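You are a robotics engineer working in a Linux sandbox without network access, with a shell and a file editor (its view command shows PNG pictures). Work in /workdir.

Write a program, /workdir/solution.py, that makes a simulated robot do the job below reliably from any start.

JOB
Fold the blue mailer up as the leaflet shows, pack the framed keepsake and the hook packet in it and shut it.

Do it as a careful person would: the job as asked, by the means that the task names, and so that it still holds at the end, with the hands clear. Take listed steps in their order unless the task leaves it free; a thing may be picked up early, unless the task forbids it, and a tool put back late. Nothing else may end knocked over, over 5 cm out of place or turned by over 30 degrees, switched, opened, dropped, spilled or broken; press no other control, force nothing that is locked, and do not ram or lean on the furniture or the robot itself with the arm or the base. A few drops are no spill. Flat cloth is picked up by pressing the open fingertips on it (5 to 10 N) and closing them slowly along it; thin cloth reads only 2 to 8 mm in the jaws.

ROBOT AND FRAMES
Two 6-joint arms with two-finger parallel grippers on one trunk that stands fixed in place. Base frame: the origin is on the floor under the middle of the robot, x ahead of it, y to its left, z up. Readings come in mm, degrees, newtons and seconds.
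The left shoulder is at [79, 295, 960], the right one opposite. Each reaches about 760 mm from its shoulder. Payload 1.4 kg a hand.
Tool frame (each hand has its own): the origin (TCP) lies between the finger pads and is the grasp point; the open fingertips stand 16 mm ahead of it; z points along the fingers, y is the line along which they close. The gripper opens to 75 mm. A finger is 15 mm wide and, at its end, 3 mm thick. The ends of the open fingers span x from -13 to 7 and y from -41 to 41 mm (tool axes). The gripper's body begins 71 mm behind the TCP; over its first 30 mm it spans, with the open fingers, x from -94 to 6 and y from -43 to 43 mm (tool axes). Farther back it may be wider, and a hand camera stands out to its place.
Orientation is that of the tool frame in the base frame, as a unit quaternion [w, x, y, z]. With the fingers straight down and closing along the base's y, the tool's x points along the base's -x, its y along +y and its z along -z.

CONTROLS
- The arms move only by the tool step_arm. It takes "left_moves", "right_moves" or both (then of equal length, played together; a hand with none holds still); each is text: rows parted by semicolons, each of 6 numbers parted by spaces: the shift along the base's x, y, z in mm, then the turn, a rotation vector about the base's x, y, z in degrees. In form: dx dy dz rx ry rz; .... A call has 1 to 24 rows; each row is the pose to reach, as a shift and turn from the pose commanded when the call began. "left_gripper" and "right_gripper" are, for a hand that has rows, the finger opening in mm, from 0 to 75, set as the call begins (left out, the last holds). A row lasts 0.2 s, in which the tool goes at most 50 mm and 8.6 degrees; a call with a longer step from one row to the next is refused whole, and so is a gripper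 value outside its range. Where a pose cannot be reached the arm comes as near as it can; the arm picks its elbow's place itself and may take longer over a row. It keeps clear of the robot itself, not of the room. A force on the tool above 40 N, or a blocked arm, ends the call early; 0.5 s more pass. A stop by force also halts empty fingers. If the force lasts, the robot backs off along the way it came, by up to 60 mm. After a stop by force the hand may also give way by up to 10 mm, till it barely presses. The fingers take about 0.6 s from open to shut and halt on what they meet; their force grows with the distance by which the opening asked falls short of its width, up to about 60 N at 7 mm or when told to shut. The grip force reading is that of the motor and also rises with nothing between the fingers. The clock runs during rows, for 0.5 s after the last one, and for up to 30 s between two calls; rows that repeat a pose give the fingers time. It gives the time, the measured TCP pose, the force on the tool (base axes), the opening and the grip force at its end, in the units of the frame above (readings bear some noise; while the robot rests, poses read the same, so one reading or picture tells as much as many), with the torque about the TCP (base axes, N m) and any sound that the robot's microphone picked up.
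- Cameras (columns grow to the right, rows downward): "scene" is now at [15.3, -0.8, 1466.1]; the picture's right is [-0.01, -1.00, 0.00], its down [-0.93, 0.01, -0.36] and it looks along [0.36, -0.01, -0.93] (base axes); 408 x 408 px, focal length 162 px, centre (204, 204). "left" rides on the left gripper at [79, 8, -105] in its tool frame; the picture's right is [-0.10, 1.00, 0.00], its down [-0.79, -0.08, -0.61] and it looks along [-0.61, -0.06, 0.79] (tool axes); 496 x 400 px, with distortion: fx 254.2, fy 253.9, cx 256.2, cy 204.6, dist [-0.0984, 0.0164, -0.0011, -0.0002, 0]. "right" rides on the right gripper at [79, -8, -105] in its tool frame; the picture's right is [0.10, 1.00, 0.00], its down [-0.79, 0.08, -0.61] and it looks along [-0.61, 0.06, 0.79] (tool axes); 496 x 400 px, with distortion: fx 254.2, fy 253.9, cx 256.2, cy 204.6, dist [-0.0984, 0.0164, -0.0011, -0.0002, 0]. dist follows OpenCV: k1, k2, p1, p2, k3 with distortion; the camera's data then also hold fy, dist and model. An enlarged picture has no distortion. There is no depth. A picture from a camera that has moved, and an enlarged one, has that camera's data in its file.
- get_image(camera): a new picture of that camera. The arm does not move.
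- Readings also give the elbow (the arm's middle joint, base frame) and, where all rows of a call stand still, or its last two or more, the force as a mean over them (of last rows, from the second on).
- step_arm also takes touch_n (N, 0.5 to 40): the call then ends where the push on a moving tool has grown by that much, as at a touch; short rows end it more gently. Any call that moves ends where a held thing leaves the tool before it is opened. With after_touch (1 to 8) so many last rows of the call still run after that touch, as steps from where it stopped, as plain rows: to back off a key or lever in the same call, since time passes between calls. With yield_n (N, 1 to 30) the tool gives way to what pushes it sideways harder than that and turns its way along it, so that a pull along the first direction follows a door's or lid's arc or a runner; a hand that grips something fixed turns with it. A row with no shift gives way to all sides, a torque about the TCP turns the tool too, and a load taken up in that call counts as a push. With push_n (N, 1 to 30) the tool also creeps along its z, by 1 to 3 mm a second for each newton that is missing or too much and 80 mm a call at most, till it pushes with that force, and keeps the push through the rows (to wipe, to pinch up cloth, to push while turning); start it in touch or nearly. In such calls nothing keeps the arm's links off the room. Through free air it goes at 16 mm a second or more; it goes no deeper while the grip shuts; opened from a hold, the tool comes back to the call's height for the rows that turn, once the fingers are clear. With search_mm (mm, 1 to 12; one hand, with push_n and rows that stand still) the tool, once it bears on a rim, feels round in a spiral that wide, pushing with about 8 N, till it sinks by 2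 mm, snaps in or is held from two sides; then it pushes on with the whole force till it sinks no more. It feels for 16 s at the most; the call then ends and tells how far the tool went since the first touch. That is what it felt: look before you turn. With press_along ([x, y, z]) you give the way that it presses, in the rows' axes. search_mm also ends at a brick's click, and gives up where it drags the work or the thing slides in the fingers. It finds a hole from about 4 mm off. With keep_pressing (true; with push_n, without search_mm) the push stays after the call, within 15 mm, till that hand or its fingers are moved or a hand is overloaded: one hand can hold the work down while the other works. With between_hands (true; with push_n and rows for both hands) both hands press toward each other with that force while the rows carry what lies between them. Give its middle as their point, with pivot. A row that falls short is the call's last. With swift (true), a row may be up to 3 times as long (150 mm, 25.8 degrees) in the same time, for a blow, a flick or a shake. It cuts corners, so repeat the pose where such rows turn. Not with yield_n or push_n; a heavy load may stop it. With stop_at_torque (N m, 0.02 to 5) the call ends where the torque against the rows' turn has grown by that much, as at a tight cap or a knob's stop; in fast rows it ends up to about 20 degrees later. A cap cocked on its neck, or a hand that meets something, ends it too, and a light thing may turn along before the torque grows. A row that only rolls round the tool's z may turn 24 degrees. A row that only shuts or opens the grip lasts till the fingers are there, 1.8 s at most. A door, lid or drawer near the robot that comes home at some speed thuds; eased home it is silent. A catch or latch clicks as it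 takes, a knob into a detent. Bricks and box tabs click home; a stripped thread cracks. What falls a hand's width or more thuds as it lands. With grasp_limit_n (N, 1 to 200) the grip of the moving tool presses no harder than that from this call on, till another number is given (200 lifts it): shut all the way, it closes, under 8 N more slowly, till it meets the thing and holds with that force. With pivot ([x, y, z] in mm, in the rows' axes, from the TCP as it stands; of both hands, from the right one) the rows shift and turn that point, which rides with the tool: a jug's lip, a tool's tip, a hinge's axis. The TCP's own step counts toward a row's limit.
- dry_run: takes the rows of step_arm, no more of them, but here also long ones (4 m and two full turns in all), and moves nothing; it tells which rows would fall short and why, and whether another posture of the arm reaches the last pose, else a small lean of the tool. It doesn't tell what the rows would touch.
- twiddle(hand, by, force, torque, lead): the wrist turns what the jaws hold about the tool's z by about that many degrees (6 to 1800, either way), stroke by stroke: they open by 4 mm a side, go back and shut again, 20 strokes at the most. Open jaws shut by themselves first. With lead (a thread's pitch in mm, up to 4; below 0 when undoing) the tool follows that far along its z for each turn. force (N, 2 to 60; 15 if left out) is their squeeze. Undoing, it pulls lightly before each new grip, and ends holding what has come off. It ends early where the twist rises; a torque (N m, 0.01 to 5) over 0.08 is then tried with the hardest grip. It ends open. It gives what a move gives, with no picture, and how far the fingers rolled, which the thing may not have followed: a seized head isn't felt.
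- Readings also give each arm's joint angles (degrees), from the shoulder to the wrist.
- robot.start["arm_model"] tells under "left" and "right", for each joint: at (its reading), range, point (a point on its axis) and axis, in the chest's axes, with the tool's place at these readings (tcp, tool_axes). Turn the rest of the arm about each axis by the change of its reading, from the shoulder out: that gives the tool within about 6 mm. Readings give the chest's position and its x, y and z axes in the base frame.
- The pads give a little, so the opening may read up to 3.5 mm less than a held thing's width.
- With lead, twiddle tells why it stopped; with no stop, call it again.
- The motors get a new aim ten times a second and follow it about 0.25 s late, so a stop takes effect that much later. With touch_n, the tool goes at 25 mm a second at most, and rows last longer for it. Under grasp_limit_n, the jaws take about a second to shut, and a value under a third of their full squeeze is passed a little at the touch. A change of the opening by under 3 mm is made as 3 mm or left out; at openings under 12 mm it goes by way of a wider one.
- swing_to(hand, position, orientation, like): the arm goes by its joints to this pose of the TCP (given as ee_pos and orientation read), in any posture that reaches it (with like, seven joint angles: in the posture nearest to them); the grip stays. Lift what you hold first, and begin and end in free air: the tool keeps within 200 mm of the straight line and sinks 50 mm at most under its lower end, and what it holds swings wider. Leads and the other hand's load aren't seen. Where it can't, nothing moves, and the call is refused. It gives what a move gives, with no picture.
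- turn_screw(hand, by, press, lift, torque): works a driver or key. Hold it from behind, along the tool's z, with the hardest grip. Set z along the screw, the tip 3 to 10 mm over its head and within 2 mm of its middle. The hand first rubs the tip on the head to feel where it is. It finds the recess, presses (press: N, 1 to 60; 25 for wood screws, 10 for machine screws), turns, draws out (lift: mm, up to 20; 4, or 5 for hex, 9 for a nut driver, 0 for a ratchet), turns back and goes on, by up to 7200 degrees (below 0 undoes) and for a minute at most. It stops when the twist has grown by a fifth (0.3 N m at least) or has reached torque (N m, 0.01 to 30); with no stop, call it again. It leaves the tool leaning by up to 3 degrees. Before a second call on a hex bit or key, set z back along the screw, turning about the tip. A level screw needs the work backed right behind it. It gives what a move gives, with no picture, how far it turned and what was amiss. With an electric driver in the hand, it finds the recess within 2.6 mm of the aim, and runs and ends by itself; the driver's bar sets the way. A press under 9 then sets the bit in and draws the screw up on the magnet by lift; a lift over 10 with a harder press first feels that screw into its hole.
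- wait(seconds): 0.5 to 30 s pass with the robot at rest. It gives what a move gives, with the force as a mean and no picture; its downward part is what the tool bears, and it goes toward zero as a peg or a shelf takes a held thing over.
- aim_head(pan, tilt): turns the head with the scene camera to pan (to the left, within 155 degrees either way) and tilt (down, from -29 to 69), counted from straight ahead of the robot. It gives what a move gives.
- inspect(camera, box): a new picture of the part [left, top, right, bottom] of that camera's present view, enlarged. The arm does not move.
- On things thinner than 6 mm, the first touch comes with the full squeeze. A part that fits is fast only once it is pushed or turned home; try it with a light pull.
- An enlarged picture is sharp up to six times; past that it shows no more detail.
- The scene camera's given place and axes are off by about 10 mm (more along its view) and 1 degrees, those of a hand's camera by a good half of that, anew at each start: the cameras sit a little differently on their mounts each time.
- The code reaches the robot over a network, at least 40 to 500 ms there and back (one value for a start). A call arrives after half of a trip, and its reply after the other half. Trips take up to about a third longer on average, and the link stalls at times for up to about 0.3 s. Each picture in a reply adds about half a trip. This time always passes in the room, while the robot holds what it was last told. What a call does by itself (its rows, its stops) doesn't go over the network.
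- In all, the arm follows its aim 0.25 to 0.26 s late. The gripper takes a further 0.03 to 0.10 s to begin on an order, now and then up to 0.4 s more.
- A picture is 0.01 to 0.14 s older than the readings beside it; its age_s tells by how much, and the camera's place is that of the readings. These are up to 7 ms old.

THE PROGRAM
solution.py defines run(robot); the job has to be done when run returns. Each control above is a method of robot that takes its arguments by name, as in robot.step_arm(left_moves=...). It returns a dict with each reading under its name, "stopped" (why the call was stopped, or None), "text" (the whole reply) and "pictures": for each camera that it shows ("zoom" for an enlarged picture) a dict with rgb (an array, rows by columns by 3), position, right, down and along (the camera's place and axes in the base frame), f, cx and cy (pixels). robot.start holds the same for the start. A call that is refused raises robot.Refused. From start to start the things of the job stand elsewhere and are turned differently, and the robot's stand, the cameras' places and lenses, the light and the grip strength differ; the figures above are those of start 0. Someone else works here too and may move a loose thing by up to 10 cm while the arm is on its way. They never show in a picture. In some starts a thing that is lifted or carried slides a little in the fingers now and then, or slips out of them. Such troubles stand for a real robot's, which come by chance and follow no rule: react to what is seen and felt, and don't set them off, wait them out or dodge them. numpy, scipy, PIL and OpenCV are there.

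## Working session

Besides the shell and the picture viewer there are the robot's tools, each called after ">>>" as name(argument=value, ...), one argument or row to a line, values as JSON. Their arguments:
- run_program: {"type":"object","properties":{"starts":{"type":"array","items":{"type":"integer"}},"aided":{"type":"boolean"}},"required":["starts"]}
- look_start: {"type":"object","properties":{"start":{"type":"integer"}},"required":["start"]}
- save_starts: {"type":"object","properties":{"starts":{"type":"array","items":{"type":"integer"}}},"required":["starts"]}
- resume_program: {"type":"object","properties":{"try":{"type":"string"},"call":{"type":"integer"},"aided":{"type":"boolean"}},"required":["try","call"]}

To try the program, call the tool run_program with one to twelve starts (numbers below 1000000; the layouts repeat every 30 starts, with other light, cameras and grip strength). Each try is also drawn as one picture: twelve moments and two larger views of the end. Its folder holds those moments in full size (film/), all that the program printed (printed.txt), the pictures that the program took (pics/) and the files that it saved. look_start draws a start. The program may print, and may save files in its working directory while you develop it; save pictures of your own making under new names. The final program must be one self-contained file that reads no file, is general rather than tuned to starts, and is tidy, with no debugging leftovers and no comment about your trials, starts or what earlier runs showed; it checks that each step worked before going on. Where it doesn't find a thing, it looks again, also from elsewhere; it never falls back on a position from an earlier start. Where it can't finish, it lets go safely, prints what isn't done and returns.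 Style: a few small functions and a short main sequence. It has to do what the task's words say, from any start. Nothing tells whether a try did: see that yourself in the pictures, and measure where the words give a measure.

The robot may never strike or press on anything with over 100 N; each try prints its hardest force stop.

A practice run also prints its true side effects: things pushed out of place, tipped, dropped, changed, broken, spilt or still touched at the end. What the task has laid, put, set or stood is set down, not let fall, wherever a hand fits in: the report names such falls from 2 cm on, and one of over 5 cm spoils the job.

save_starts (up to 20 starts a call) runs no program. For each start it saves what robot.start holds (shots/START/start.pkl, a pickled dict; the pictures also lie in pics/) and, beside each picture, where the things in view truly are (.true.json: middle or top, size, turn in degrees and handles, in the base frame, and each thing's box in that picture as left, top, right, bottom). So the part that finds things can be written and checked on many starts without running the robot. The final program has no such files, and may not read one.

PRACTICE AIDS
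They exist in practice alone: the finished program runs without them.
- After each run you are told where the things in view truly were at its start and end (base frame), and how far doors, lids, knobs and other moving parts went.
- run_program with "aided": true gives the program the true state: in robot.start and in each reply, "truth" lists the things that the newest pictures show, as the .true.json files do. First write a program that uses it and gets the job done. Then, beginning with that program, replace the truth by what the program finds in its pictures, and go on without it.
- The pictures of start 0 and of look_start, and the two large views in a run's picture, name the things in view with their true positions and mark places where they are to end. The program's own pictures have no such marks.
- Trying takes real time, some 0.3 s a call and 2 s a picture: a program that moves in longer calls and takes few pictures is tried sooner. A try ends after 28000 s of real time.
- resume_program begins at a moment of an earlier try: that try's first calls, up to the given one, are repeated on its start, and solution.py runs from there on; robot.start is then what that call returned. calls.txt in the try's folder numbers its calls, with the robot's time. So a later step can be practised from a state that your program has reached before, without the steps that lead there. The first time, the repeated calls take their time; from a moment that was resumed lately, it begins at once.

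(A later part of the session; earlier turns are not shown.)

View /tmp/m.png

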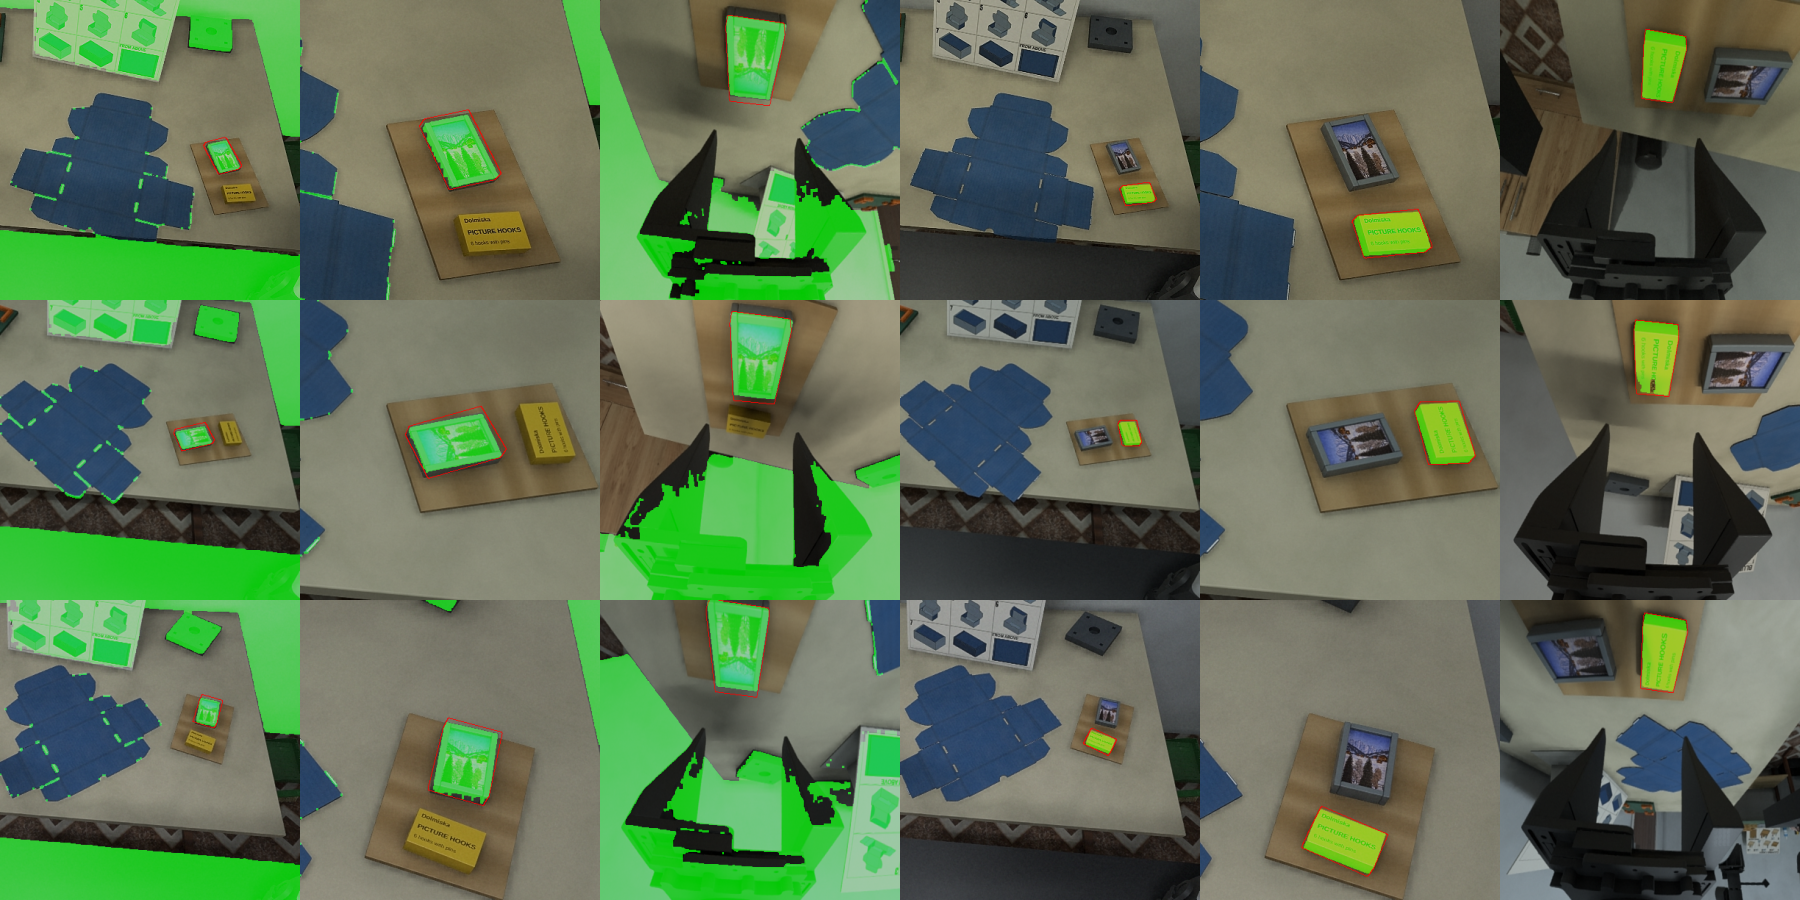

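```bash
cd /workdir/dev; wc -l p*.py dev.py; cat p0.py p1.py p2.py
```

```text
  102 p0.py
  254 p1.py
   69 p2.py
  215 p3.py
  194 p4.py
  108 p5.py
  136 p6.py
  120 p7.py
  239 p8.py
   67 p9.py
   20 plan.py
  112 dev.py
 1636 total
"""Fold the blue roll-end mailer, pack the keepsake and the hook packet, and shut the lid.

Lengths are in mm, angles in degrees, forces in N.  The mailer's own frame has its origin on the table under the middle
of the floor panel, u (x) toward the lid and v (y) to the left.
"""
import re

import cv2
import numpy as np
from scipy import ndimage
from scipy.optimize import least_squares, minimize
from scipy.spatial.transform import Rotation

TABLE = 740.0
SIDES = {'left': 1, 'right': -1}
DOWN = np.diag([-1.0, 1.0, -1.0])
TIP = np.array([-1.0, 0.0, 16.0])


class GiveUp(Exception):
    """The job cannot be finished."""


class Mishap(Exception):
    """A step went wrong and has to be begun again."""


# ---------------------------------------------------------------- geometry

def rot(x=0.0, y=0.0, z=0.0):
    return cv2.Rodrigues(np.radians(np.array([x, y, z], float)))[0]


def turn_of(R):
    return Rotation.from_matrix(R).as_rotvec(degrees=True)


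def pose(R=np.eye(3), p=(0, 0, 0)):
    T = np.eye(4)
    T[:3, :3], T[:3, 3] = R, p
    return T


def apply(T, points):
    return np.asarray(points, float) @ T[:3, :3].T + T[:3, 3]


def inv(T):
    return pose(T[:3, :3].T, -T[:3, :3].T @ T[:3, 3])


def about(point, axis, angle):
    R = rot(*np.multiply(axis, angle))
    return pose(R, point - R @ point)


def flat_pose(x, y, yaw):
    return pose(rot(z=yaw), (x, y, TABLE))


def place_of(T):
    """x, y and yaw of a pose."""
    return np.r_[T[:2, 3], np.degrees(np.arctan2(T[1, 0], T[0, 0]))]


def nudge(x):
    """A small pose change from three shifts and three turns."""
    return pose(rot(*x[3:6]), x[:3])


def square(R):
    U, _, V = np.linalg.svd(R)
    return U @ V


def unit(v):
    return np.asarray(v, float) / np.linalg.norm(v)


def sind(a):
    return np.sin(np.radians(a))


def cosd(a):
    return np.cos(np.radians(a))


def between(A, B, t):
    """The tool pose a share t of the way from A to B, with the fingertips on a straight line."""
    R = rot(*turn_of(B[:3, :3] @ A[:3, :3].T) * t) @ A[:3, :3]
    return pose(R, (1 - t) * apply(A, TIP) + t * apply(B, TIP) - R @ TIP)


def gap(A, B):
    """Distance of the fingertips and angle between two tool poses."""
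    return np.linalg.norm(apply(A, TIP) - apply(B, TIP)), np.linalg.norm(turn_of(A[:3, :3] @ B[:3, :3].T))


def read_pose(reading, side):
    w, x, y, z = reading[side + '_orientation']
    return pose(Rotation.from_quat([x, y, z, w]).as_matrix(), reading[side + '_ee_pos'])


# ---------------------------------------------------------------- arms

JOINTS = [0, 1, 3, 4, 5, 6]
LINK_KG = np.array([0, 1.47, 0.98, 0.47, 0.4, 0.7])
SAG = np.array([0, 0.075, 0.05, 0.2, 0.15, 0])            # degrees per N m of weight
PLAY = np.array([0, 0, 0, 0.12, 0.08, 0.2])               # degrees, taken up by the weight
STIFFNESS = np.array([1.4, 1.4, 1.4, 0.19, 0.19, 0.19])   # N m per degree
FRICTION = np.array([0.36, 0.2, 0.78, 0.7, 0.72, 0.65])   # degrees by which a moving joint trails
DRAG = np.array([0, 0.11, 0, 0, 0, 0])                    # and more of them per N m of weight
DROOP = np.array([0, -0.2, -0.1, 0, 0, 0])
SLOWNESS = np.array([0, 0, 0, 0.6, 0.6, 0.6])             # rows by which a joint lags behind the others
EASING = (1.25, 0.7, 0.35, 0.12, 0)                       # rows' worth of way that is left as a move slows down


class Arm:
    """Kinematics of one arm: as the motors report it, and as calibrated."""

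    def __init__(self, start, side):
        model = start['arm_model'][side]
        chest = pose(square(np.array(start['chest axes']).T), start['chest position'])
        self.side = side
        self.zero = np.array(model['at'])[JOINTS]
        self.low, self.high = np.array(model['range'])[JOINTS].T
        self.points = apply(chest, np.array(model['point'])[JOINTS])
        self.axes = np.array([chest[:3, :3] @ unit(model['axis'][j]) for j in JOINTS])
        self.tool = chest @ pose(square(np.array(model['tool_axes']).T), model['tcp'])
        self.offset, self.stand, self.mount = np.zeros(6), np.eye(4), np.eye(4)
        self.heading, self.surplus = np.zeros(6), np.zeros(6)
        self.q, self.command, self.goal, self.push = self.zero, self.tool, self.tool, np.zeros(6)
        self.opening = start[side + '_opening']

    def chain(self, q):
        """Nominal tool pose, and a point on and the direction of each joint axis."""
        T, points, axes = np.eye(4), [], []
        for point, axis, angle in zip(self.points, self.axes, q - self.zero):
            points.append(apply(T, point))
            axes.append(T[:3, :3] @ axis)
            T = T @ about(point, axis, angle)
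        return T @ self.tool, np.array(points), np.array(axes)

    def weight(self, q):
        """The torque of the arm's own weight on each joint."""
        T, p, axes = self.chain(q)
        centres = np.array([p[0], (p[1] + p[2]) / 2, (p[2] + p[3]) / 2, p[4], p[5], apply(T, (-40, 0, -85))])
        lever = np.array([LINK_KG[j:] @ (centres[j:] - p[j]) for j in range(6)])
        return (axes * np.cross(lever, (0, 0, -9.81e-3))).sum(1)

    def sag(self, q):
        torque = self.weight(q)
        return SAG * torque + PLAY * np.tanh(torque / [0.03, 0.03, 0.03, 0.03, 0.03, 0.002])

    def true(self, q=None):
        q = self.q if q is None else q
        return self.stand @ self.chain(q + self.offset + self.sag(q))[0]

    def jacobian(self, q):
        """Nominal tool pose; fingertip shift (mm) and tool turn (degrees) per degree of each joint."""
        T, points, axes = self.chain(q)
        return T, np.vstack([np.radians(np.cross(axes, apply(T, TIP) - points)).T, axes.T])

    def nominal_joints(self, T, q, shift=0.0, margin=0.0):
        """Joint angles for a pose.  Out of reach, the fingertips keep their place and the orientation gives way."""
        low, high = self.low + margin, self.high - margin
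        low[2] += 3 * margin
        weight = np.array([1, 1, 1, 0.15, 0.15, 0.15])
        q = np.clip(q, low, high)
        for _ in range(60):
            A, J = self.jacobian(q + shift)
            error = weight * np.r_[apply(T, TIP) - apply(A, TIP), turn_of(T[:3, :3] @ A[:3, :3].T)]
            J = weight[:, None] * J
            for _ in range(3):
                step = np.linalg.solve(J.T @ J + (2e-4 + 3e-3 * np.linalg.norm(error)) * np.eye(6), J.T @ error)
                stuck = ((q <= low) & (step < 0)) | ((q >= high) & (step > 0))
                if not stuck.any():
                    break
                J[:, stuck] = 0
            size = np.abs(step).max()
            q = np.clip(q + step * min(1, 15 / (size + 1e-9)), low, high)
            if size < 0.01:
                break
        return q

    def joints_for(self, T, q=None):
        """Motor angles that put the true tool at T."""
        q = self.q if q is None else q
        for _ in range(2):
            q = self.nominal_joints(inv(self.stand) @ T, q, self.offset + self.sag(q), margin=3.0)
        return q

    def update(self, reading):
        self.q = self.nominal_joints(read_pose(reading, self.side), np.array(reading[self.side + '_joint angles'])[JOINTS])
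        self.opening = reading[self.side + '_opening']

    def lead(self, q):
        """Degrees by which each joint's command has to run ahead against its friction."""
        return self.heading * (FRICTION + DRAG * np.abs(self.weight(q))) + DROOP + self.surplus

    def make_up(self):
        """Add to the lead, for a short way, what the free arm has fallen short of its goal."""
        miss = self.joints_for(self.goal) - self.q
        self.surplus = np.clip(self.surplus + 0.8 * miss * (miss * self.heading > 0), -1.2, 1.2)

    def lack(self):
        """The further force at the fingertips that would bring them to their goal."""
        J = self.jacobian(self.q)[1][:3]
        softness = np.degrees(J / STIFFNESS @ J.T) / 1000
        return np.linalg.solve(softness + 0.3 * np.eye(3), apply(self.goal, TIP) - apply(self.true(), TIP))

    def commands(self, path, push):
        """Poses to command so that the soft, sticky joints follow the path, with a force and moment at the fingertips."""
        joints, out = [self.q], []
        for T in path:
            joints.append(self.joints_for(T, joints[-1]))
        last = self.q
        for q, ahead, force in zip(joints[1:], joints[2:] + joints[-1:], push):
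            give = self.jacobian(q)[1].T @ np.r_[np.degrees(force[:3]), force[3:]] / 1000 * (1 / STIFFNESS + SAG)
            moving = np.abs(q - last) > 0.08
            self.surplus *= np.where(moving, (np.sign(q - last) == self.heading) * np.exp(-np.abs(q - last) / 6), 1)
            self.heading, last = np.where(moving, np.sign(q - last), self.heading), np.where(moving, q, last)
            q = q + give + self.lead(q) + SLOWNESS * (ahead - q)
            out.append(self.chain(np.clip(q, self.low + 0.3, self.high - 0.3))[0])
        return out


class Rig:
    """The robot: both arms, the cameras and what is known of the mailer."""

    def __init__(self, robot):
        self.robot = robot
        self.reading = robot.start
        self.arms = {side: Arm(robot.start, side) for side in SIDES}
        for arm in self.arms.values():
            arm.update(robot.start)
            arm.command = arm.goal = read_pose(robot.start, arm.side)
        self.whole, self.head_fix = None, np.eye(4)   # the scene camera's full view and the correction of its pose
        self.edge, self.room = None, None             # the table's front edge and the map of free room on it
        self.box, self.angles = None, dict.fromkeys(PANELS, 0.0)
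        self.clicks, self.locked = 0, set()

    def call(self, name, **arguments):
        reply = getattr(self.robot, name)(**arguments)
        if 'left_ee_pos' in reply:
            self.reading = reply
            self.clicks += reply['text'].count('click')
            for arm in self.arms.values():
                arm.update(reply)
        return reply

    def send(self, commands, carrying=False, **options):
        """Play commanded poses, split into rows of a length that is allowed."""
        rows = {side: [] for side in commands}
        last = {side: self.arms[side].command for side in commands}
        for step in zip(*commands.values()):
            step = dict(zip(commands, step))
            sizes = [max(np.linalg.norm(T[:3, 3] - last[s][:3, 3]) / 44, gap(T, last[s])[1] / 8) for s, T in step.items()]
            count = int(max(sizes)) + 1
            for side, T in step.items():
                rows[side] += [between(last[side], T, (i + 1) / count) for i in range(count)]
            last = step
        done, count = 0, len(rows[side])
        while done < count:
            for side, poses in rows.items():
                arm, poses = self.arms[side], poses[done:done + 24]
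                moves = [np.r_[T[:3, 3] - arm.command[:3, 3], turn_of(T[:3, :3] @ arm.command[:3, :3].T)] for T in poses]
                options[side + '_moves'] = '; '.join(' '.join('%.3f' % x for x in move) for move in moves)
                arm.command = poses[-1]
            reply = self.call('step_arm', **options)
            if reply['stopped'] or 'out of reach' in reply['text']:
                row = re.search(r'row (\d+).*left the tool', reply['stopped'] or '')
                go_on = bool(row) and not carrying
                self.recover(SIDES if reply['stopped'] else rows, rows, go_on)
                if not go_on:
                    return False
                rest = {side: poses[min(done + int(row[1]), count - 1):] for side, poses in rows.items()}
                return self.send(rest, **{key: value for key, value in options.items() if not key.endswith('_moves')})
            done += 24
        return True

    def recover(self, sides, moving, go_on):
        """After a stop, make the places where the hands rest their commanded poses, and renew any pressure."""
        pressing = {side: self.arms[side].command for side in sides if side not in moving and self.arms[side].push.any()}
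        for side in sides:
            arm = self.arms[side]
            arm.command = read_pose(self.reading, side)
            if side in moving and not go_on:
                arm.goal, arm.push = arm.true(), np.zeros(6)
            try:
                self.call('swing_to', hand=side, position=self.reading[side + '_ee_pos'],
                          orientation=self.reading[side + '_orientation'], like=self.reading[side + '_joint angles'])
            except self.robot.Refused:
                pass
        if pressing:
            self.send({side: [between(self.arms[side].command, T, t) for t in np.linspace(0.1, 1, 10)]
                       for side, T in pressing.items()}, carrying=True)

    def move(self, left=None, right=None, pace=20, grip=None, push=None, hold=0, rows=1, ease=True, **options):
        """Take one or both tools through true poses, by at most `pace` mm a row.

        grip and push map a side to its finger opening and to the force that it is to exert.
        """
        ways = {side: way if isinstance(way, list) else [way]
                for side, way in (('left', left), ('right', right)) if way is not None}
        for side, opening in (grip or {}).items():
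            options[side + '_gripper'] = opening
            ways.setdefault(side, [self.arms[side].goal])
        legs = max(len(way) for way in ways.values())
        ways = {side: [self.arms[side].goal] + way + way[-1:] * (legs - len(way)) for side, way in ways.items()}
        counts = [int(max(max(d / pace, a / pace * 5) for d, a in (gap(w[i], w[i + 1]) for w in ways.values()))) + 1
                  for i in range(legs)]
        counts[-1] += max(0, rows - sum(counts))
        shares = [np.arange(1, n + 1) / n for n in counts]
        if ease:
            shares[-1] = np.r_[shares[-1][:-2], [1 - rest / counts[-1] for rest in EASING if rest < counts[-1]]]
        commands = {}
        for side, way in ways.items():
            arm = self.arms[side]
            path = [between(way[i], way[i + 1], t) for i in range(legs) for t in shares[i]]
            force = np.r_[(push or {}).get(side, ()), np.zeros(6)][:6]
            commands[side] = arm.commands(path, np.linspace(np.r_[arm.push, 0, 0, 0][:6], force, len(path) + 1)[1:])
            commands[side] += commands[side][-1:] * hold
            arm.goal, arm.push = way[-1], force
        return self.send(commands, **options)

    def force_through(self, side, stages, most=6, **options):
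        """Follow stages of (pose, expected force), pushing harder by what the fingertips fall short."""
        arm, extra = self.arms[side], np.zeros(3)
        for T, force in stages:
            self.move(push={side: force + extra}, **{side: T}, **options)
            extra += 0.6 * arm.lack() * (1, 0.3, 1)
            extra *= min(1, most / np.linalg.norm(extra))

    def settle(self, *sides, within=1.0):
        """Bring free hands right onto their goals."""
        self.call('wait', seconds=0.5)
        for _ in range(3):
            off = {side: arm.goal for side in sides for arm in [self.arms[side]] if gap(arm.true(), arm.goal)[0] > within}
            if not off:
                return
            for side in off:
                self.arms[side].make_up()
            self.move(hold=2, **off)

    def swing(self, **targets):
        """Go to joint angles in free air."""
        count = int(max(np.abs(q - self.arms[side].q).max() for side, q in targets.items()) / 7) + 1
        commands = {}
        for side, q in targets.items():
            arm = self.arms[side]
            arm.heading, arm.surplus = np.sign(q - arm.q), np.zeros(6)
            commands[side] = [arm.chain(arm.q + (q - arm.q) * (i + 1) / count + arm.lead(q))[0] for i in range(count)]
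            arm.goal = arm.true(q)
        return self.send(commands)


# ---------------------------------------------------------------- the mailer

CARD = 2.8


def mirrored(half):
    """Close an outline given for the left half of the blank."""
    return half + [(u, -v) for u, v in reversed(half)]


def blank_panels():
    """name -> (parent panel, point on the crease, crease axis, outline in the flat blank)."""
    notch = [(-121.5 + 10.5 * cosd(a), 10.5 * sind(a)) for a in (15, 45, 90)]
    corner = [(276.5 + 20 * sind(a), 67 + 20 * cosd(a)) for a in (0, 30, 60, 90)]
    panels = {'floor': (None, (0, 0), (0, 0), mirrored([(-61.5, 103.2), (61.5, 103.2)])),
              'front': ('floor', (-61.5, 0), (0, 1), mirrored(notch + [(-121.5, 100), (-61.5, 100)])),
              'back': ('floor', (61.5, 0), (0, -1), mirrored([(61.5, 100), (122.5, 100)])),
              'lid': ('back', (122.5, 0), (0, -1), mirrored([(122.5, 92), (242.5, 92)])),
              'tuck': ('lid', (242.5, 0), (0, -1), mirrored([(242.5, 87)] + corner))}
    ear = [(64, 100), (64, 152), (68.5, 157), (103.5, 157), (118, 131), (119.5, 100)]
    wing = [(124.5, 92), (126, 101), (134, 114), (147, 126), (175, 143.5), (217, 143.5), (235.5, 92)]
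    paired = {'front ear': ('front', 100, [(-u, v) for u, v in ear]),
              'back ear': ('back', 100, ear),
              'outer': ('floor', 103.2, [(-62, 103.2), (-62, 164.3), (62, 164.3), (62, 103.2)]),
              'rim': ('outer', 164.3, [(-58, 164.3), (-58, 171), (58, 171), (58, 164.3)]),
              'inner': ('rim', 171, [(-58, 171), (-55, 229.8), (55, 229.8), (58, 171)]),
              'wing': ('lid', 92, wing)}
    for side, s in SIDES.items():
        for name, (parent, at, outline) in paired.items():
            parent = f'{side} {parent}' if parent in paired else parent
            panels[f'{side} {name}'] = (parent, (0, s * at), (s, 0), [(u, s * v) for u, v in outline])
    return panels


PANELS = blank_panels()
SLOTS = [[(t * u, s * v) for u, v in ((19, 94.5), (45, 94.5), (45, 99), (19, 99))] for s in (1, -1) for t in (1, -1)]


def panel_frames(box, angles):
    """name -> transform from flat-blank coordinates (z = 0 in the middle of the card) to the base frame."""
    frames = {}
    for name, (parent, at, axis, _) in PANELS.items():
        if parent is None:
            frames[name] = box @ pose(p=(0, 0, CARD / 2))
        else:
            frames[name] = frames[parent] @ about(np.array([*at, 0.0]), (*axis, 0), angles.get(name, 0))
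    return frames


def mailer_corners(box, angles):
    return np.vstack([apply(frame, [(u, v, 0) for u, v in PANELS[name][3]]) for name, frame in panel_frames(box, angles).items()])


def blank_mask(per_mm, reach=340, yaw=0):
    """The flat blank drawn from above, rows along x and columns along y, the floor panel in the middle."""
    mask = np.zeros((int(2 * reach * per_mm),) * 2, np.uint8)
    for outline, value in [(panel[3], 1) for panel in PANELS.values()] + [(slot, 0) for slot in SLOTS]:
        points = (np.array(outline) @ rot(z=yaw)[:2, :2].T + reach) * per_mm
        cv2.fillPoly(mask, [np.round(points[:, ::-1] * 16).astype(np.int32)], value, shift=4)
    return mask


def outline_field():
    """A function that gives the signed distance of points from the flat blank's outline."""
    mask = blank_mask(4)
    field = ((ndimage.distance_transform_edt(1 - mask) - ndimage.distance_transform_edt(mask)) / 4 + 0.12).astype(np.float32)
    return lambda p: ndimage.map_coordinates(field, (p[:, :2].T + 340) * 4, order=1, mode='nearest', output=float)
```

```bash
cd /workdir/dev; cat p3.py p4.py
```

```text
# ---------------------------------------------------------------- cameras

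class View:
    """A picture with its lens and the camera's pose."""

    def __init__(self, picture):
        self.rgb = picture['rgb']
        self.K = np.array([[picture['f'], 0, picture['cx']], [0, picture.get('fy', picture['f']), picture['cy']], [0, 0, 1]])
        self.dist = np.array(picture.get('dist', np.zeros(5)), float)
        self.pose = pose(square(np.array([picture['right'], picture['down'], picture['along']]).T), picture['position'])

    def project(self, points, camera=None):
        """Pixel coordinates, with whole numbers at the middle of pixels."""
        p = apply(inv(self.pose if camera is None else camera), points)
        xy = p[..., :2] / np.maximum(p[..., 2:], 5)
        r2 = np.minimum((xy ** 2).sum(-1, keepdims=True), 3)
        xy = xy * (1 + self.dist[0] * r2 + self.dist[1] * r2 ** 2)
        return xy * self.K.diagonal()[:2] + self.K[:2, 2] - 0.5

    def rays(self, pixels):
        """Directions in the camera's own axes, of length one along its view."""
        xy = cv2.undistortPointsIter(np.reshape(np.add(pixels, 0.5), (-1, 1, 2)), self.K, self.dist * [1, 1, 0, 0, 0],
                                     None, None, (3, 30, 1e-9))
        return np.c_[xy.reshape(-1, 2), np.ones(len(xy))]

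    def from_above(self, image, corner, size, per_mm, z):
        """An image made from this view, laid onto a level plane, rows along x and columns along y."""
        x, y = np.meshgrid(*(corner[i] + np.arange(int(size[i] * per_mm)) / per_mm for i in (0, 1)), indexing='ij')
        pixels = self.project(np.dstack([x, y, np.full_like(x, z)])).astype(np.float32)
        return cv2.remap(image, pixels, None, cv2.INTER_LINEAR)


def on_plane(camera, rays, z):
    """Where rays meet the level plane at z, and how far that is along the view."""
    directions = rays @ camera[:3, :3].T
    depth = (z - camera[2, 3]) / np.minimum(directions[:, 2], -0.05)
    return camera[:3, 3] + depth[:, None] * directions, depth


def head_view(rig, points=None, margin=0):
    """A picture of the scene camera: all of it, or enlarged round some points."""
    if points is None:
        rig.whole = view = View(rig.call('get_image', camera='scene')['pictures']['scene'])
        return view
    pixels = rig.whole.project(np.reshape(points, (-1, 3)), rig.whole.pose @ rig.head_fix)
    half = np.clip(np.ptp(pixels, axis=0).max() / 2 + margin / 5, 34, 200)
    x, y = np.clip((pixels.min(0) + pixels.max(0)) / 2, half, len(rig.whole.rgb) - half)
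    box = [int(round(c)) for c in (x - half, y - half, x + half, y + half)]
    view = View(rig.call('inspect', camera='scene', box=box)['pictures']['zoom'])
    view.pose = view.pose @ rig.head_fix
    return view


def hand_view(rig, side):
    """A picture of a hand's camera, posed by the calibrated arm."""
    arm = rig.arms[side]
    view = View(rig.call('get_image', camera=side)['pictures'][side])
    view.q, view.seat = arm.q, inv(read_pose(rig.reading, side)) @ view.pose
    view.pose = arm.true() @ view.seat @ arm.mount
    return view


def blue_mask(rgb):
    smooth = cv2.GaussianBlur(rgb.astype(np.float32), (0, 0), 0.7)
    red, blue = smooth[..., 0], smooth[..., 2]
    return ((blue - red) / (blue + red + 10) > 0.22).astype(np.uint8)


def blank_edge(view):
    """Rays to the border of the largest blue patch, where it meets something lighter."""
    smooth = cv2.GaussianBlur(view.rgb.astype(np.float32), (0, 0), 0.7)
    count, labels, stats, _ = cv2.connectedComponentsWithStats(blue_mask(view.rgb))
    if count < 2:
        return np.zeros((0, 3))
    patch = (labels == 1 + np.argmax(stats[1:, 4])).astype(np.uint8)
    points = np.vstack([c[:, 0] for c in cv2.findContours(patch, cv2.RETR_LIST, cv2.CHAIN_APPROX_NONE)[0]])[::3]
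    soft = cv2.GaussianBlur(patch.astype(np.float32), (0, 0), 2)
    normals = -np.dstack([cv2.Sobel(soft, -1, 1, 0), cv2.Sobel(soft, -1, 0, 1)])[points[:, 1], points[:, 0]]
    strength = np.linalg.norm(normals, axis=1)
    keep = (strength > 0.9) & (points > 6).all(1) & (points < np.array(patch.shape[::-1]) - 7).all(1)
    if not keep.any():
        return np.zeros((0, 3))
    points, normals = points[keep], normals[keep] / strength[keep, None]
    steps = np.arange(-5, 6.01, 0.25)
    across = cv2.remap(smooth, (points[:, None] + steps[:, None] * normals[:, None]).astype(np.float32), None, cv2.INTER_LINEAR)
    blueness = across[..., 2] - across[..., 0]
    first = np.argmax(blueness < 0.5 * blueness[:, :4].mean(1, keepdims=True), axis=1)
    keep = (first > 4) & (across[:, -1, 0] > 1.8 * across[:, 0, 0])
    if not keep.any():
        return np.zeros((0, 3))
    return view.rays((points + (steps[first] - 0.125)[:, None] * normals)[keep])


def find_blank(rig):
    """Rough pose of the flat blank from the whole scene picture, or None."""
    corner, per_mm, view = np.array([-200, -800]), 0.2, head_view(rig)
    blue = blue_mask(view.from_above(view.rgb, corner, (1400, 1700), per_mm, TABLE)).astype(np.float32)
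    best = (0.7, None)
    for yaw in range(-180, 180, 3):
        mask = blank_mask(per_mm, yaw=yaw)
        ring = cv2.dilate(mask, np.ones((7, 7), np.uint8)) - mask
        _, score, _, (column, row) = cv2.minMaxLoc(cv2.matchTemplate(blue, mask - ring.astype(np.float32), cv2.TM_CCORR))
        if score / mask.sum() > best[0]:
            best = (score / mask.sum(), (*(corner + 340 + np.array([row, column]) / per_mm), yaw))
    return best[1]


def finger_points(views):
    """Rays to the two open fingertips, which stay dark in all of a hand's pictures, with their places on the tool."""
    light = np.max([view.rgb.max(2) for view in views], axis=0).astype(np.float32)
    found = []
    for point in ((6.9, -38.6, 16), (6.9, 38.6, 16)):
        x, y = np.round(views[0].project(point, views[0].seat)).astype(int) - 35
        window = cv2.resize(light[y:y + 70, x:x + 70], None, fx=4, fy=4, interpolation=cv2.INTER_CUBIC)
        level = (np.percentile(window, 3) + np.percentile(window[:40], 30)) / 2
        _, labels, stats, _ = cv2.connectedComponentsWithStats((window < level).astype(np.uint8))
        finger = 1 + np.argmax(stats[1:, 4])
        top = stats[finger, 1]
        if 2 < top < 250:
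            column = np.nonzero(labels[top + 8] == finger)[0].mean() + 0.5
            found.append((views[0].rays([x + column / 4 - 0.5, y + top / 4 - 0.5])[0], np.array(point)))
    return found


# ---------------------------------------------------------------- calibration

def park(rig, *sides):
    """Swing arms out of the scene camera's way."""
    rig.swing(**{side: np.array([-40.0, 10, 105, 60, 90, -20]) for side in sides or SIDES})


def viewing_joints(arm, box, count=9):
    """Postures that show the blank to the hand's camera from well-spread directions, in a short order."""
    found = []
    for q in np.random.default_rng(0).uniform([-10, 5, 30, -40, 50, -70], [65, 75, 135, 70, 130, 100], (5000, 6)):
        T = arm.true(q)
        camera, along = apply(inv(box) @ T, (79, 0, -105)), (inv(box) @ T)[:3, :3] @ (-0.61, 0, 0.79)
        if (820 < T[2, 3] < 910 and T[2, 2] < -0.5 and along[2] < -0.45 and 150 < camera[2] < 290
                and SIDES[arm.side] * T[1, 3] > -180 and T[0, 3] < 640):
            spot = camera - along * camera[2] / along[2]
            found.append((max(abs(spot[0] - 60) / 150, abs(spot[1]) / 170, 1), q))
    limit = sorted(aside for aside, _ in found)[4 * count]
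    found = np.array([q for aside, q in found if aside <= limit])
    chosen = [found[0]]
    while len(chosen) < count:
        chosen.append(found[np.argmax(np.min([np.linalg.norm((found - q) * [2, 2, 1, 1, 1.5, 0.7], axis=1) for q in chosen], 0))])
    order = [arm.q]
    while chosen:
        order.append(chosen.pop(int(np.argmin([np.abs(q - order[-1]).max() for q in chosen]))))
    return order[1:]


def fit_calibration(rig, place, hand_views, scene_view):
    """Fit joint offsets, camera mounts and the blank's pose to the blank's outline.  Returns the share that fits."""
    distance = outline_field()
    edges = {view: blank_edge(view) for view in [scene_view] + sum(hand_views.values(), [])}
    bent = {view: view.q + rig.arms[side].sag(view.q) for side, views in hand_views.items() for view in views}
    fingers = {side: finger_points(views) for side, views in hand_views.items()}
    arm_spread = [1.0, 2, 2, 2.5, 2.5, 2.5] + [6, 6, 9, 0.6, 0.6, 0.6] + [1.5, 1.5, 0.7, 0.4, 0.4]
    spread = np.array([30, 30, 3] + [10, 10, 20, 1, 1, 1] + arm_spread * 2)

    def unpack(x):
        for arm, part in zip(rig.arms.values(), x[9:].reshape(2, -1)):
            arm.offset, arm.mount = part[:6], nudge(part[6:12])
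            arm.stand = pose(p=part[12:15]) @ about(arm.points[0], (*part[15:], 0), 1)
        rig.box, rig.head_fix = flat_pose(*(place + x[:3])), nudge(x[3:9])

    def misfit(view, camera):
        points, depth = on_plane(inv(rig.box) @ camera, edges[view], CARD)
        return distance(points) / depth * view.K[0, 0]

    def residuals(x):
        unpack(x)
        parts = [misfit(scene_view, scene_view.pose @ rig.head_fix)]
        for side, views in hand_views.items():
            arm = rig.arms[side]
            parts += [misfit(v, arm.stand @ arm.chain(bent[v] + arm.offset)[0] @ v.seat @ arm.mount) for v in views]
            for ray, point in fingers[side]:
                seen = apply(inv(views[0].seat @ arm.mount), point)
                parts.append(np.tile(254 * (seen / seen[2] - ray)[:2], 25))
        return np.concatenate(parts + [np.tile(x / spread, 9)])

    x = np.zeros(len(spread))
    for scale in (20, 6, 2, 1):
        fit = least_squares(residuals, x, loss='cauchy', f_scale=scale, x_scale=spread, max_nfev=12)
        x = fit.x
    unpack(x)
    print('calibration share %.2f' % np.mean(np.abs(fit.fun) < 2), np.round(x[9:15], 1), np.round(x[26:32], 1))
    return np.mean(np.abs(fit.fun) < 2)


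def calibrate(rig):
    """Find the blank and, with it as the pattern, learn where the hands and cameras truly are."""
    park(rig)
    rig.move(grip={'left': 75, 'right': 75}, grasp_limit_n=200)
    for pan, tilt in ((5, 62), (5, 62), (25, 55), (-20, 55), (5, 62)):
        rig.call('aim_head', pan=pan, tilt=tilt)
        rig.head_fix = np.eye(4)
        place = find_blank(rig)
        if place is None:
            continue
        box, views = flat_pose(*place), {}
        for side, arm in rig.arms.items():
            views[side] = []
            for q in viewing_joints(arm, box):
                rig.swing(**{side: q})
                rig.call('wait', seconds=0.5)
                views[side].append(hand_view(rig, side))
            park(rig, side)
        scene, again = head_view(rig, mailer_corners(box, {}), 50), find_blank(rig)
        unmoved = again is not None and np.abs(np.subtract(again, place)).max() < 8
        if unmoved and fit_calibration(rig, np.array(place), views, scene) > 0.8:
            return
    raise GiveUp('finding the flat mailer')

# ---------------------------------------------------------------- tracking the mailer

def cut_edges(name):
    """For each side of a panel's outline, whether it is a cut edge (brown) rather than a crease."""
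    outline = np.array(PANELS[name][3], float)
    ends = np.stack([outline, np.roll(outline, -1, 0)])
    creases = [(at, axis) for other, (parent, at, axis, _) in PANELS.items() if parent and name in (other, parent)]
    return ~np.any([(np.abs((ends - at) @ (-axis[1], axis[0])) < 0.1).all(0) for at, axis in creases], axis=0)


CUTS = {name: cut_edges(name) for name in PANELS}
TRAVEL = {'front': (0, 115), 'back': (0, 115), 'ear': (-20, 115), 'outer': (0, 95), 'rim': (0, 100), 'inner': (0, 105),
          'wing': (-15, 115), 'lid': (-20, 93), 'tuck': (-10, 100)}


def draw_mailer(view, box, angles):
    """What the view would show of the mailer: 1 on its blue faces, 0 on its cut edges and around it."""
    canvas, drawn = np.zeros(2 * np.array(view.rgb.shape[:2]), np.uint8), []
    for name, frame in panel_frames(box, angles).items():
        outline = np.array(PANELS[name][3], float)
        up = np.sign((view.pose[:3, 3] - frame[:3, 3]) @ frame[:3, 2]) * CARD / 2
        corners = apply(frame, [np.c_[outline, np.full(len(outline), z)] for z in (up, -up)])
        drawn.append((corners[..., 2].mean(), name, np.round((view.project(corners) * 2 + 0.5) * 8).astype(np.int32)))
    for _, name, (near, far) in sorted(drawn, key=lambda item: item[0]):
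        sides = np.stack([near, np.roll(near, -1, 0), np.roll(far, -1, 0), far], axis=1)
        for side, cut in zip(sides, CUTS[name]):
            cv2.fillConvexPoly(canvas, side, 0 if cut else 255, shift=3)
        cv2.fillPoly(canvas, [near], 255, shift=3)
    return cv2.resize(canvas, view.rgb.shape[1::-1], interpolation=cv2.INTER_AREA).astype(np.float32) / 255


def arm_mask(rig, view):
    """1 where an arm may be in the view."""
    def block(low, high):
        return np.array(np.meshgrid(*zip(low, high))).reshape(3, -1).T

    mask, ball = np.zeros(view.rgb.shape[:2], np.uint8), np.vstack([np.eye(3), -np.eye(3), block((-0.6,) * 3, (0.6,) * 3)])
    for arm in rig.arms.values():
        T, joints, wide = arm.true(), arm.chain(arm.q)[1], arm.opening / 2
        parts = [np.vstack([joints[a] + 66 * ball, joints[b] + 66 * ball]) for a, b in ((1, 2), (2, 3), (3, 5))]
        parts += [apply(T, np.vstack(blocks)) for blocks in (
            [block((-14, -wide - 7, 19), (11, wide + 7, 19)), block((-98, -wide - 32, -60), (12, wide + 32, -60))],
            [block((-102, -max(52, wide + 32), -60), (16, max(52, wide + 32), -125)), (-44, 0, -200) + 45 * ball],
            [(87, 0, -115) + 36 * ball, (-20, 0, -150) + 20 * ball])]
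        for part in parts:
            cv2.fillConvexPoly(mask, cv2.convexHull(np.round(view.project(part)).astype(np.int32)), 1)
    return mask


def blueness(view):
    """From 0 on the table to 1 on the mailer, whatever the light's colour."""
    smooth = cv2.GaussianBlur(view.rgb.astype(np.float32), (0, 0), 0.6)
    ratio = (smooth[..., 2] - smooth[..., 0]) / (smooth[..., 2] + smooth[..., 0] + 10)
    light = smooth[..., 1] > np.percentile(smooth[..., 1], 70)
    table, card = np.median(ratio[light]), np.percentile(ratio, 95)
    return np.clip((ratio - table) / max(card - table, 0.3) * 2 - 0.25, 0, 1)


def fit_mailer(view, hidden, box, angles, free):
    """Fit the mailer's place and the angles of the free creases to a view.

    Returns its pose, the angles, and the share of its picture that is left unexplained.
    """
    seen = blueness(view)
    patches = cv2.morphologyEx((seen > 0.5).astype(np.uint8), cv2.MORPH_CLOSE, np.ones((7, 7)))
    holes = cv2.dilate((ndimage.binary_fill_holes(patches) > patches).astype(np.uint8), np.ones((3, 3)))
    known = (1 - (hidden | holes)).astype(np.float32)
    limits = np.array([(-150, 150), (-150, 150), (-90, 90)] + [TRAVEL[name.split()[-1]] for name in free], float).T
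    steps = np.r_[1, 1, 0.5, np.full(len(free), 1.5)]
    guess = x = np.clip([0, 0, 0] + [angles.get(name, 0) for name in free], *limits)

    def state(x):
        return box @ pose(rot(z=x[2]), (*x[:2], 0)), {**angles, **dict(zip(free, x[3:]))}

    def error(x, blur):
        every = max(2, int(blur))
        return cv2.GaussianBlur((draw_mailer(view, *state(x)) - seen) * known, (0, 0), blur)[::every, ::every].ravel()

    def refine(x, blur, count):
        for _ in range(4):
            now = error(x, blur)
            J = np.array([error(x + d, blur) - error(x - d, blur) for d in np.diag(steps)[:count]]) / 2
            weighted, stay = J / (1 + (now / 0.6) ** 2), np.where(np.arange(count) < 3, 1e-4, 0.02 / blur ** 2)
            change = np.linalg.solve(weighted @ J.T + np.diag(stay), -weighted @ now - stay * ((x - guess) / steps)[:count])
            x = np.clip(x + np.r_[np.clip(change, -12, 12), np.zeros(len(x) - count)] * steps, *limits)
            if np.abs(change).max() < 0.2:
                break
        return x

    def scan(x):
        for i in range(3, len(x)):
            tries = [np.r_[x[:i], angle, x[i + 1:]] for angle in np.r_[x[i], np.arange(*limits[:, i], 3)]]
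            x = min(tries, key=lambda y: (error(y, 1.5) ** 2).sum() + 0.01 * abs(y[i] - guess[i]))
        return x

    x = refine(refine(x, 10, 3), 4, 3)
    for blur in (3, 1.2):
        x = refine(scan(x), blur, len(x))
    drawn = draw_mailer(view, *state(x))
    near = cv2.dilate(drawn, np.ones((41, 41))) * known
    wrong = cv2.morphologyEx((np.abs(drawn - seen) * near > 0.6).astype(np.uint8), cv2.MORPH_OPEN, np.ones((5, 5)))
    return *state(x), wrong.sum() / max((drawn * known).sum(), 1)



def search_mailer(view, hidden, box, angles):
    """The pose round about the known one at which the mailer would cover most of the blue in a view."""
    score = (2 * blueness(view) - 1) * (1 - hidden)
    poses = [box @ pose(rot(z=yaw), (u, v, 0)) for u in range(-140, 141, 35) for v in range(-140, 141, 35) for yaw in range(-45, 46, 15)]
    return max(poses, key=lambda T: (draw_mailer(view, T, angles) * score).sum())


def look(rig, free=(), *outcomes):
    """With the hands out of the way, find the mailer's place and free creases anew; outcomes are likely new angles."""
    park(rig)
    guesses = [{**rig.angles, **outcome} for outcome in (*outcomes, {})]
    corners, fits = np.vstack([mailer_corners(rig.box, angles) for angles in guesses]), []
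    for wide in (False, True):
        view = head_view(rig, corners, 170 if wide else 45)
        hidden = arm_mask(rig, view)
        for angles in guesses:
            box = search_mailer(view, hidden, rig.box, angles) if wide else rig.box
            fits.append(fit_mailer(view, hidden, box, angles, free))
            if fits[-1][2] < 0.004:
                break
        box, angles, unexplained = min(fits, key=lambda fit: fit[2])
        if unexplained < 0.025:
            break
    seen(rig, view, box, angles, free, unexplained)
    if unexplained > 0.15:
        raise GiveUp('keeping sight of the mailer')
    rig.box, rig.angles = box, angles
    if wide:
        rig.box, rig.angles, _ = fit_mailer(view := head_view(rig, mailer_corners(box, angles), 45), arm_mask(rig, view), box, angles, free)


def confirm(rig):
    """With a hand about to touch the mailer, make sure that it is still where it was seen."""
    view = head_view(rig, mailer_corners(rig.box, rig.angles), 45)
    box, _, unexplained = fit_mailer(view, arm_mask(rig, view), rig.box, rig.angles, ())
    seen(rig, view, box, rig.angles, None, unexplained)
    if (np.abs(place_of(inv(rig.box) @ box)) > (7, 7, 3.5)).any() or unexplained > 0.12:
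        raise Mishap('the mailer is no longer where it was')


# ---------------------------------------------------------------- the table

MAP_CORNER, MAP_SIZE, MAP_STEP = np.array([120, -620]), (800, 1240), 4


def tints(view):
    """Redness, blueness and brightness of each pixel, as logarithms, relative to the bare table."""
    logs = np.log(cv2.GaussianBlur(view.rgb.astype(np.float32), (0, 0), 0.8) + 4)
    spots = np.round(view.project(np.mgrid[250:700:8, -420:400:8, TABLE:TABLE + 1].reshape(3, -1).T)).astype(int)
    samples = logs[tuple(spots[((spots >= 0) & (spots < logs.shape[1::-1])).all(1)].T[::-1])]
    paleness = samples.min(1)
    logs -= np.median(samples[paleness >= np.percentile(paleness, 75)], axis=0)
    return logs[..., 0] - logs[..., 1], logs[..., 2] - logs[..., 1], logs[..., 1]


def survey(rig):
    """Find the table's front edge, and map how far each place on it is from anything but the mailer."""
    view = head_view(rig, [(200, y, TABLE) for y in (-480, 480)], 20)
    red, blue, bright = tints(view)
    bare = (np.abs(red) < 0.09) & (np.abs(blue) < 0.13) & (bright > -0.6)
    mailer = cv2.dilate(draw_mailer(view, rig.box, rig.angles), np.ones((11, 11))) > 0.5
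    free = view.from_above((bare | mailer | (arm_mask(rig, view) > 0)).astype(np.uint8), MAP_CORNER, MAP_SIZE, 1 / MAP_STEP, TABLE)
    first = int(np.median(np.argmax(cv2.erode(free, np.ones((12, 1)), anchor=(0, 0))[:, 80:240], axis=0)))
    free[:first + 5] = 1
    rig.edge = MAP_CORNER[0] + MAP_STEP * first
    rig.room = MAP_STEP * ndimage.distance_transform_edt(cv2.morphologyEx(free, cv2.MORPH_CLOSE, np.ones((3, 3))))
    cv2.imwrite('room%d.png' % Dev.n, np.clip(rig.room * 2 + 60 * free, 0, 255).astype(np.uint8)[::-1, ::-1])


def room_at(rig, points):
    return ndimage.map_coordinates(rig.room, ((np.asarray(points)[:, :2] - MAP_CORNER) / MAP_STEP).T, order=1, mode='nearest').min()


def best_place(rig, ideal):
    """The pose near the ideal x and y where the mailer stands safely on the table, with room to work round it."""
    corners = mailer_corners(np.eye(4), rig.angles)
    low = corners[corners[:, 2] < 30]
    border = np.vstack([(1 - t) * low + t * low[:, None] for t in (0, 0.25, 0.5)]).reshape(-1, 3)
    border = np.unique(np.round(border / 12) * 12, axis=0)
    hand_room = np.array([(u, low[:, 1].min() - 35, 0) for u in (-40, 0, 40)])

    def cost(place):
        on_way = min(room_at(rig, apply(flat_pose(*(place_of(rig.box) * (1 - t) + t * np.r_[place, 0])), border)) for t in (0.4, 0.7))
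        there = room_at(rig, apply(flat_pose(*place, 0), np.vstack([border, hand_room])))
        return (((place - ideal) / (20, 50)) ** 2).sum() + (max(0, 25 - there) / 4) ** 2 + (max(0, 6 - on_way) / 2) ** 2

    places = [np.array([x, y]) for x in range(max(340, rig.edge + 62), max(430, rig.edge + 80), 8) for y in range(20, 260, 12)]
    return flat_pose(*min(places, key=cost), 0)
```

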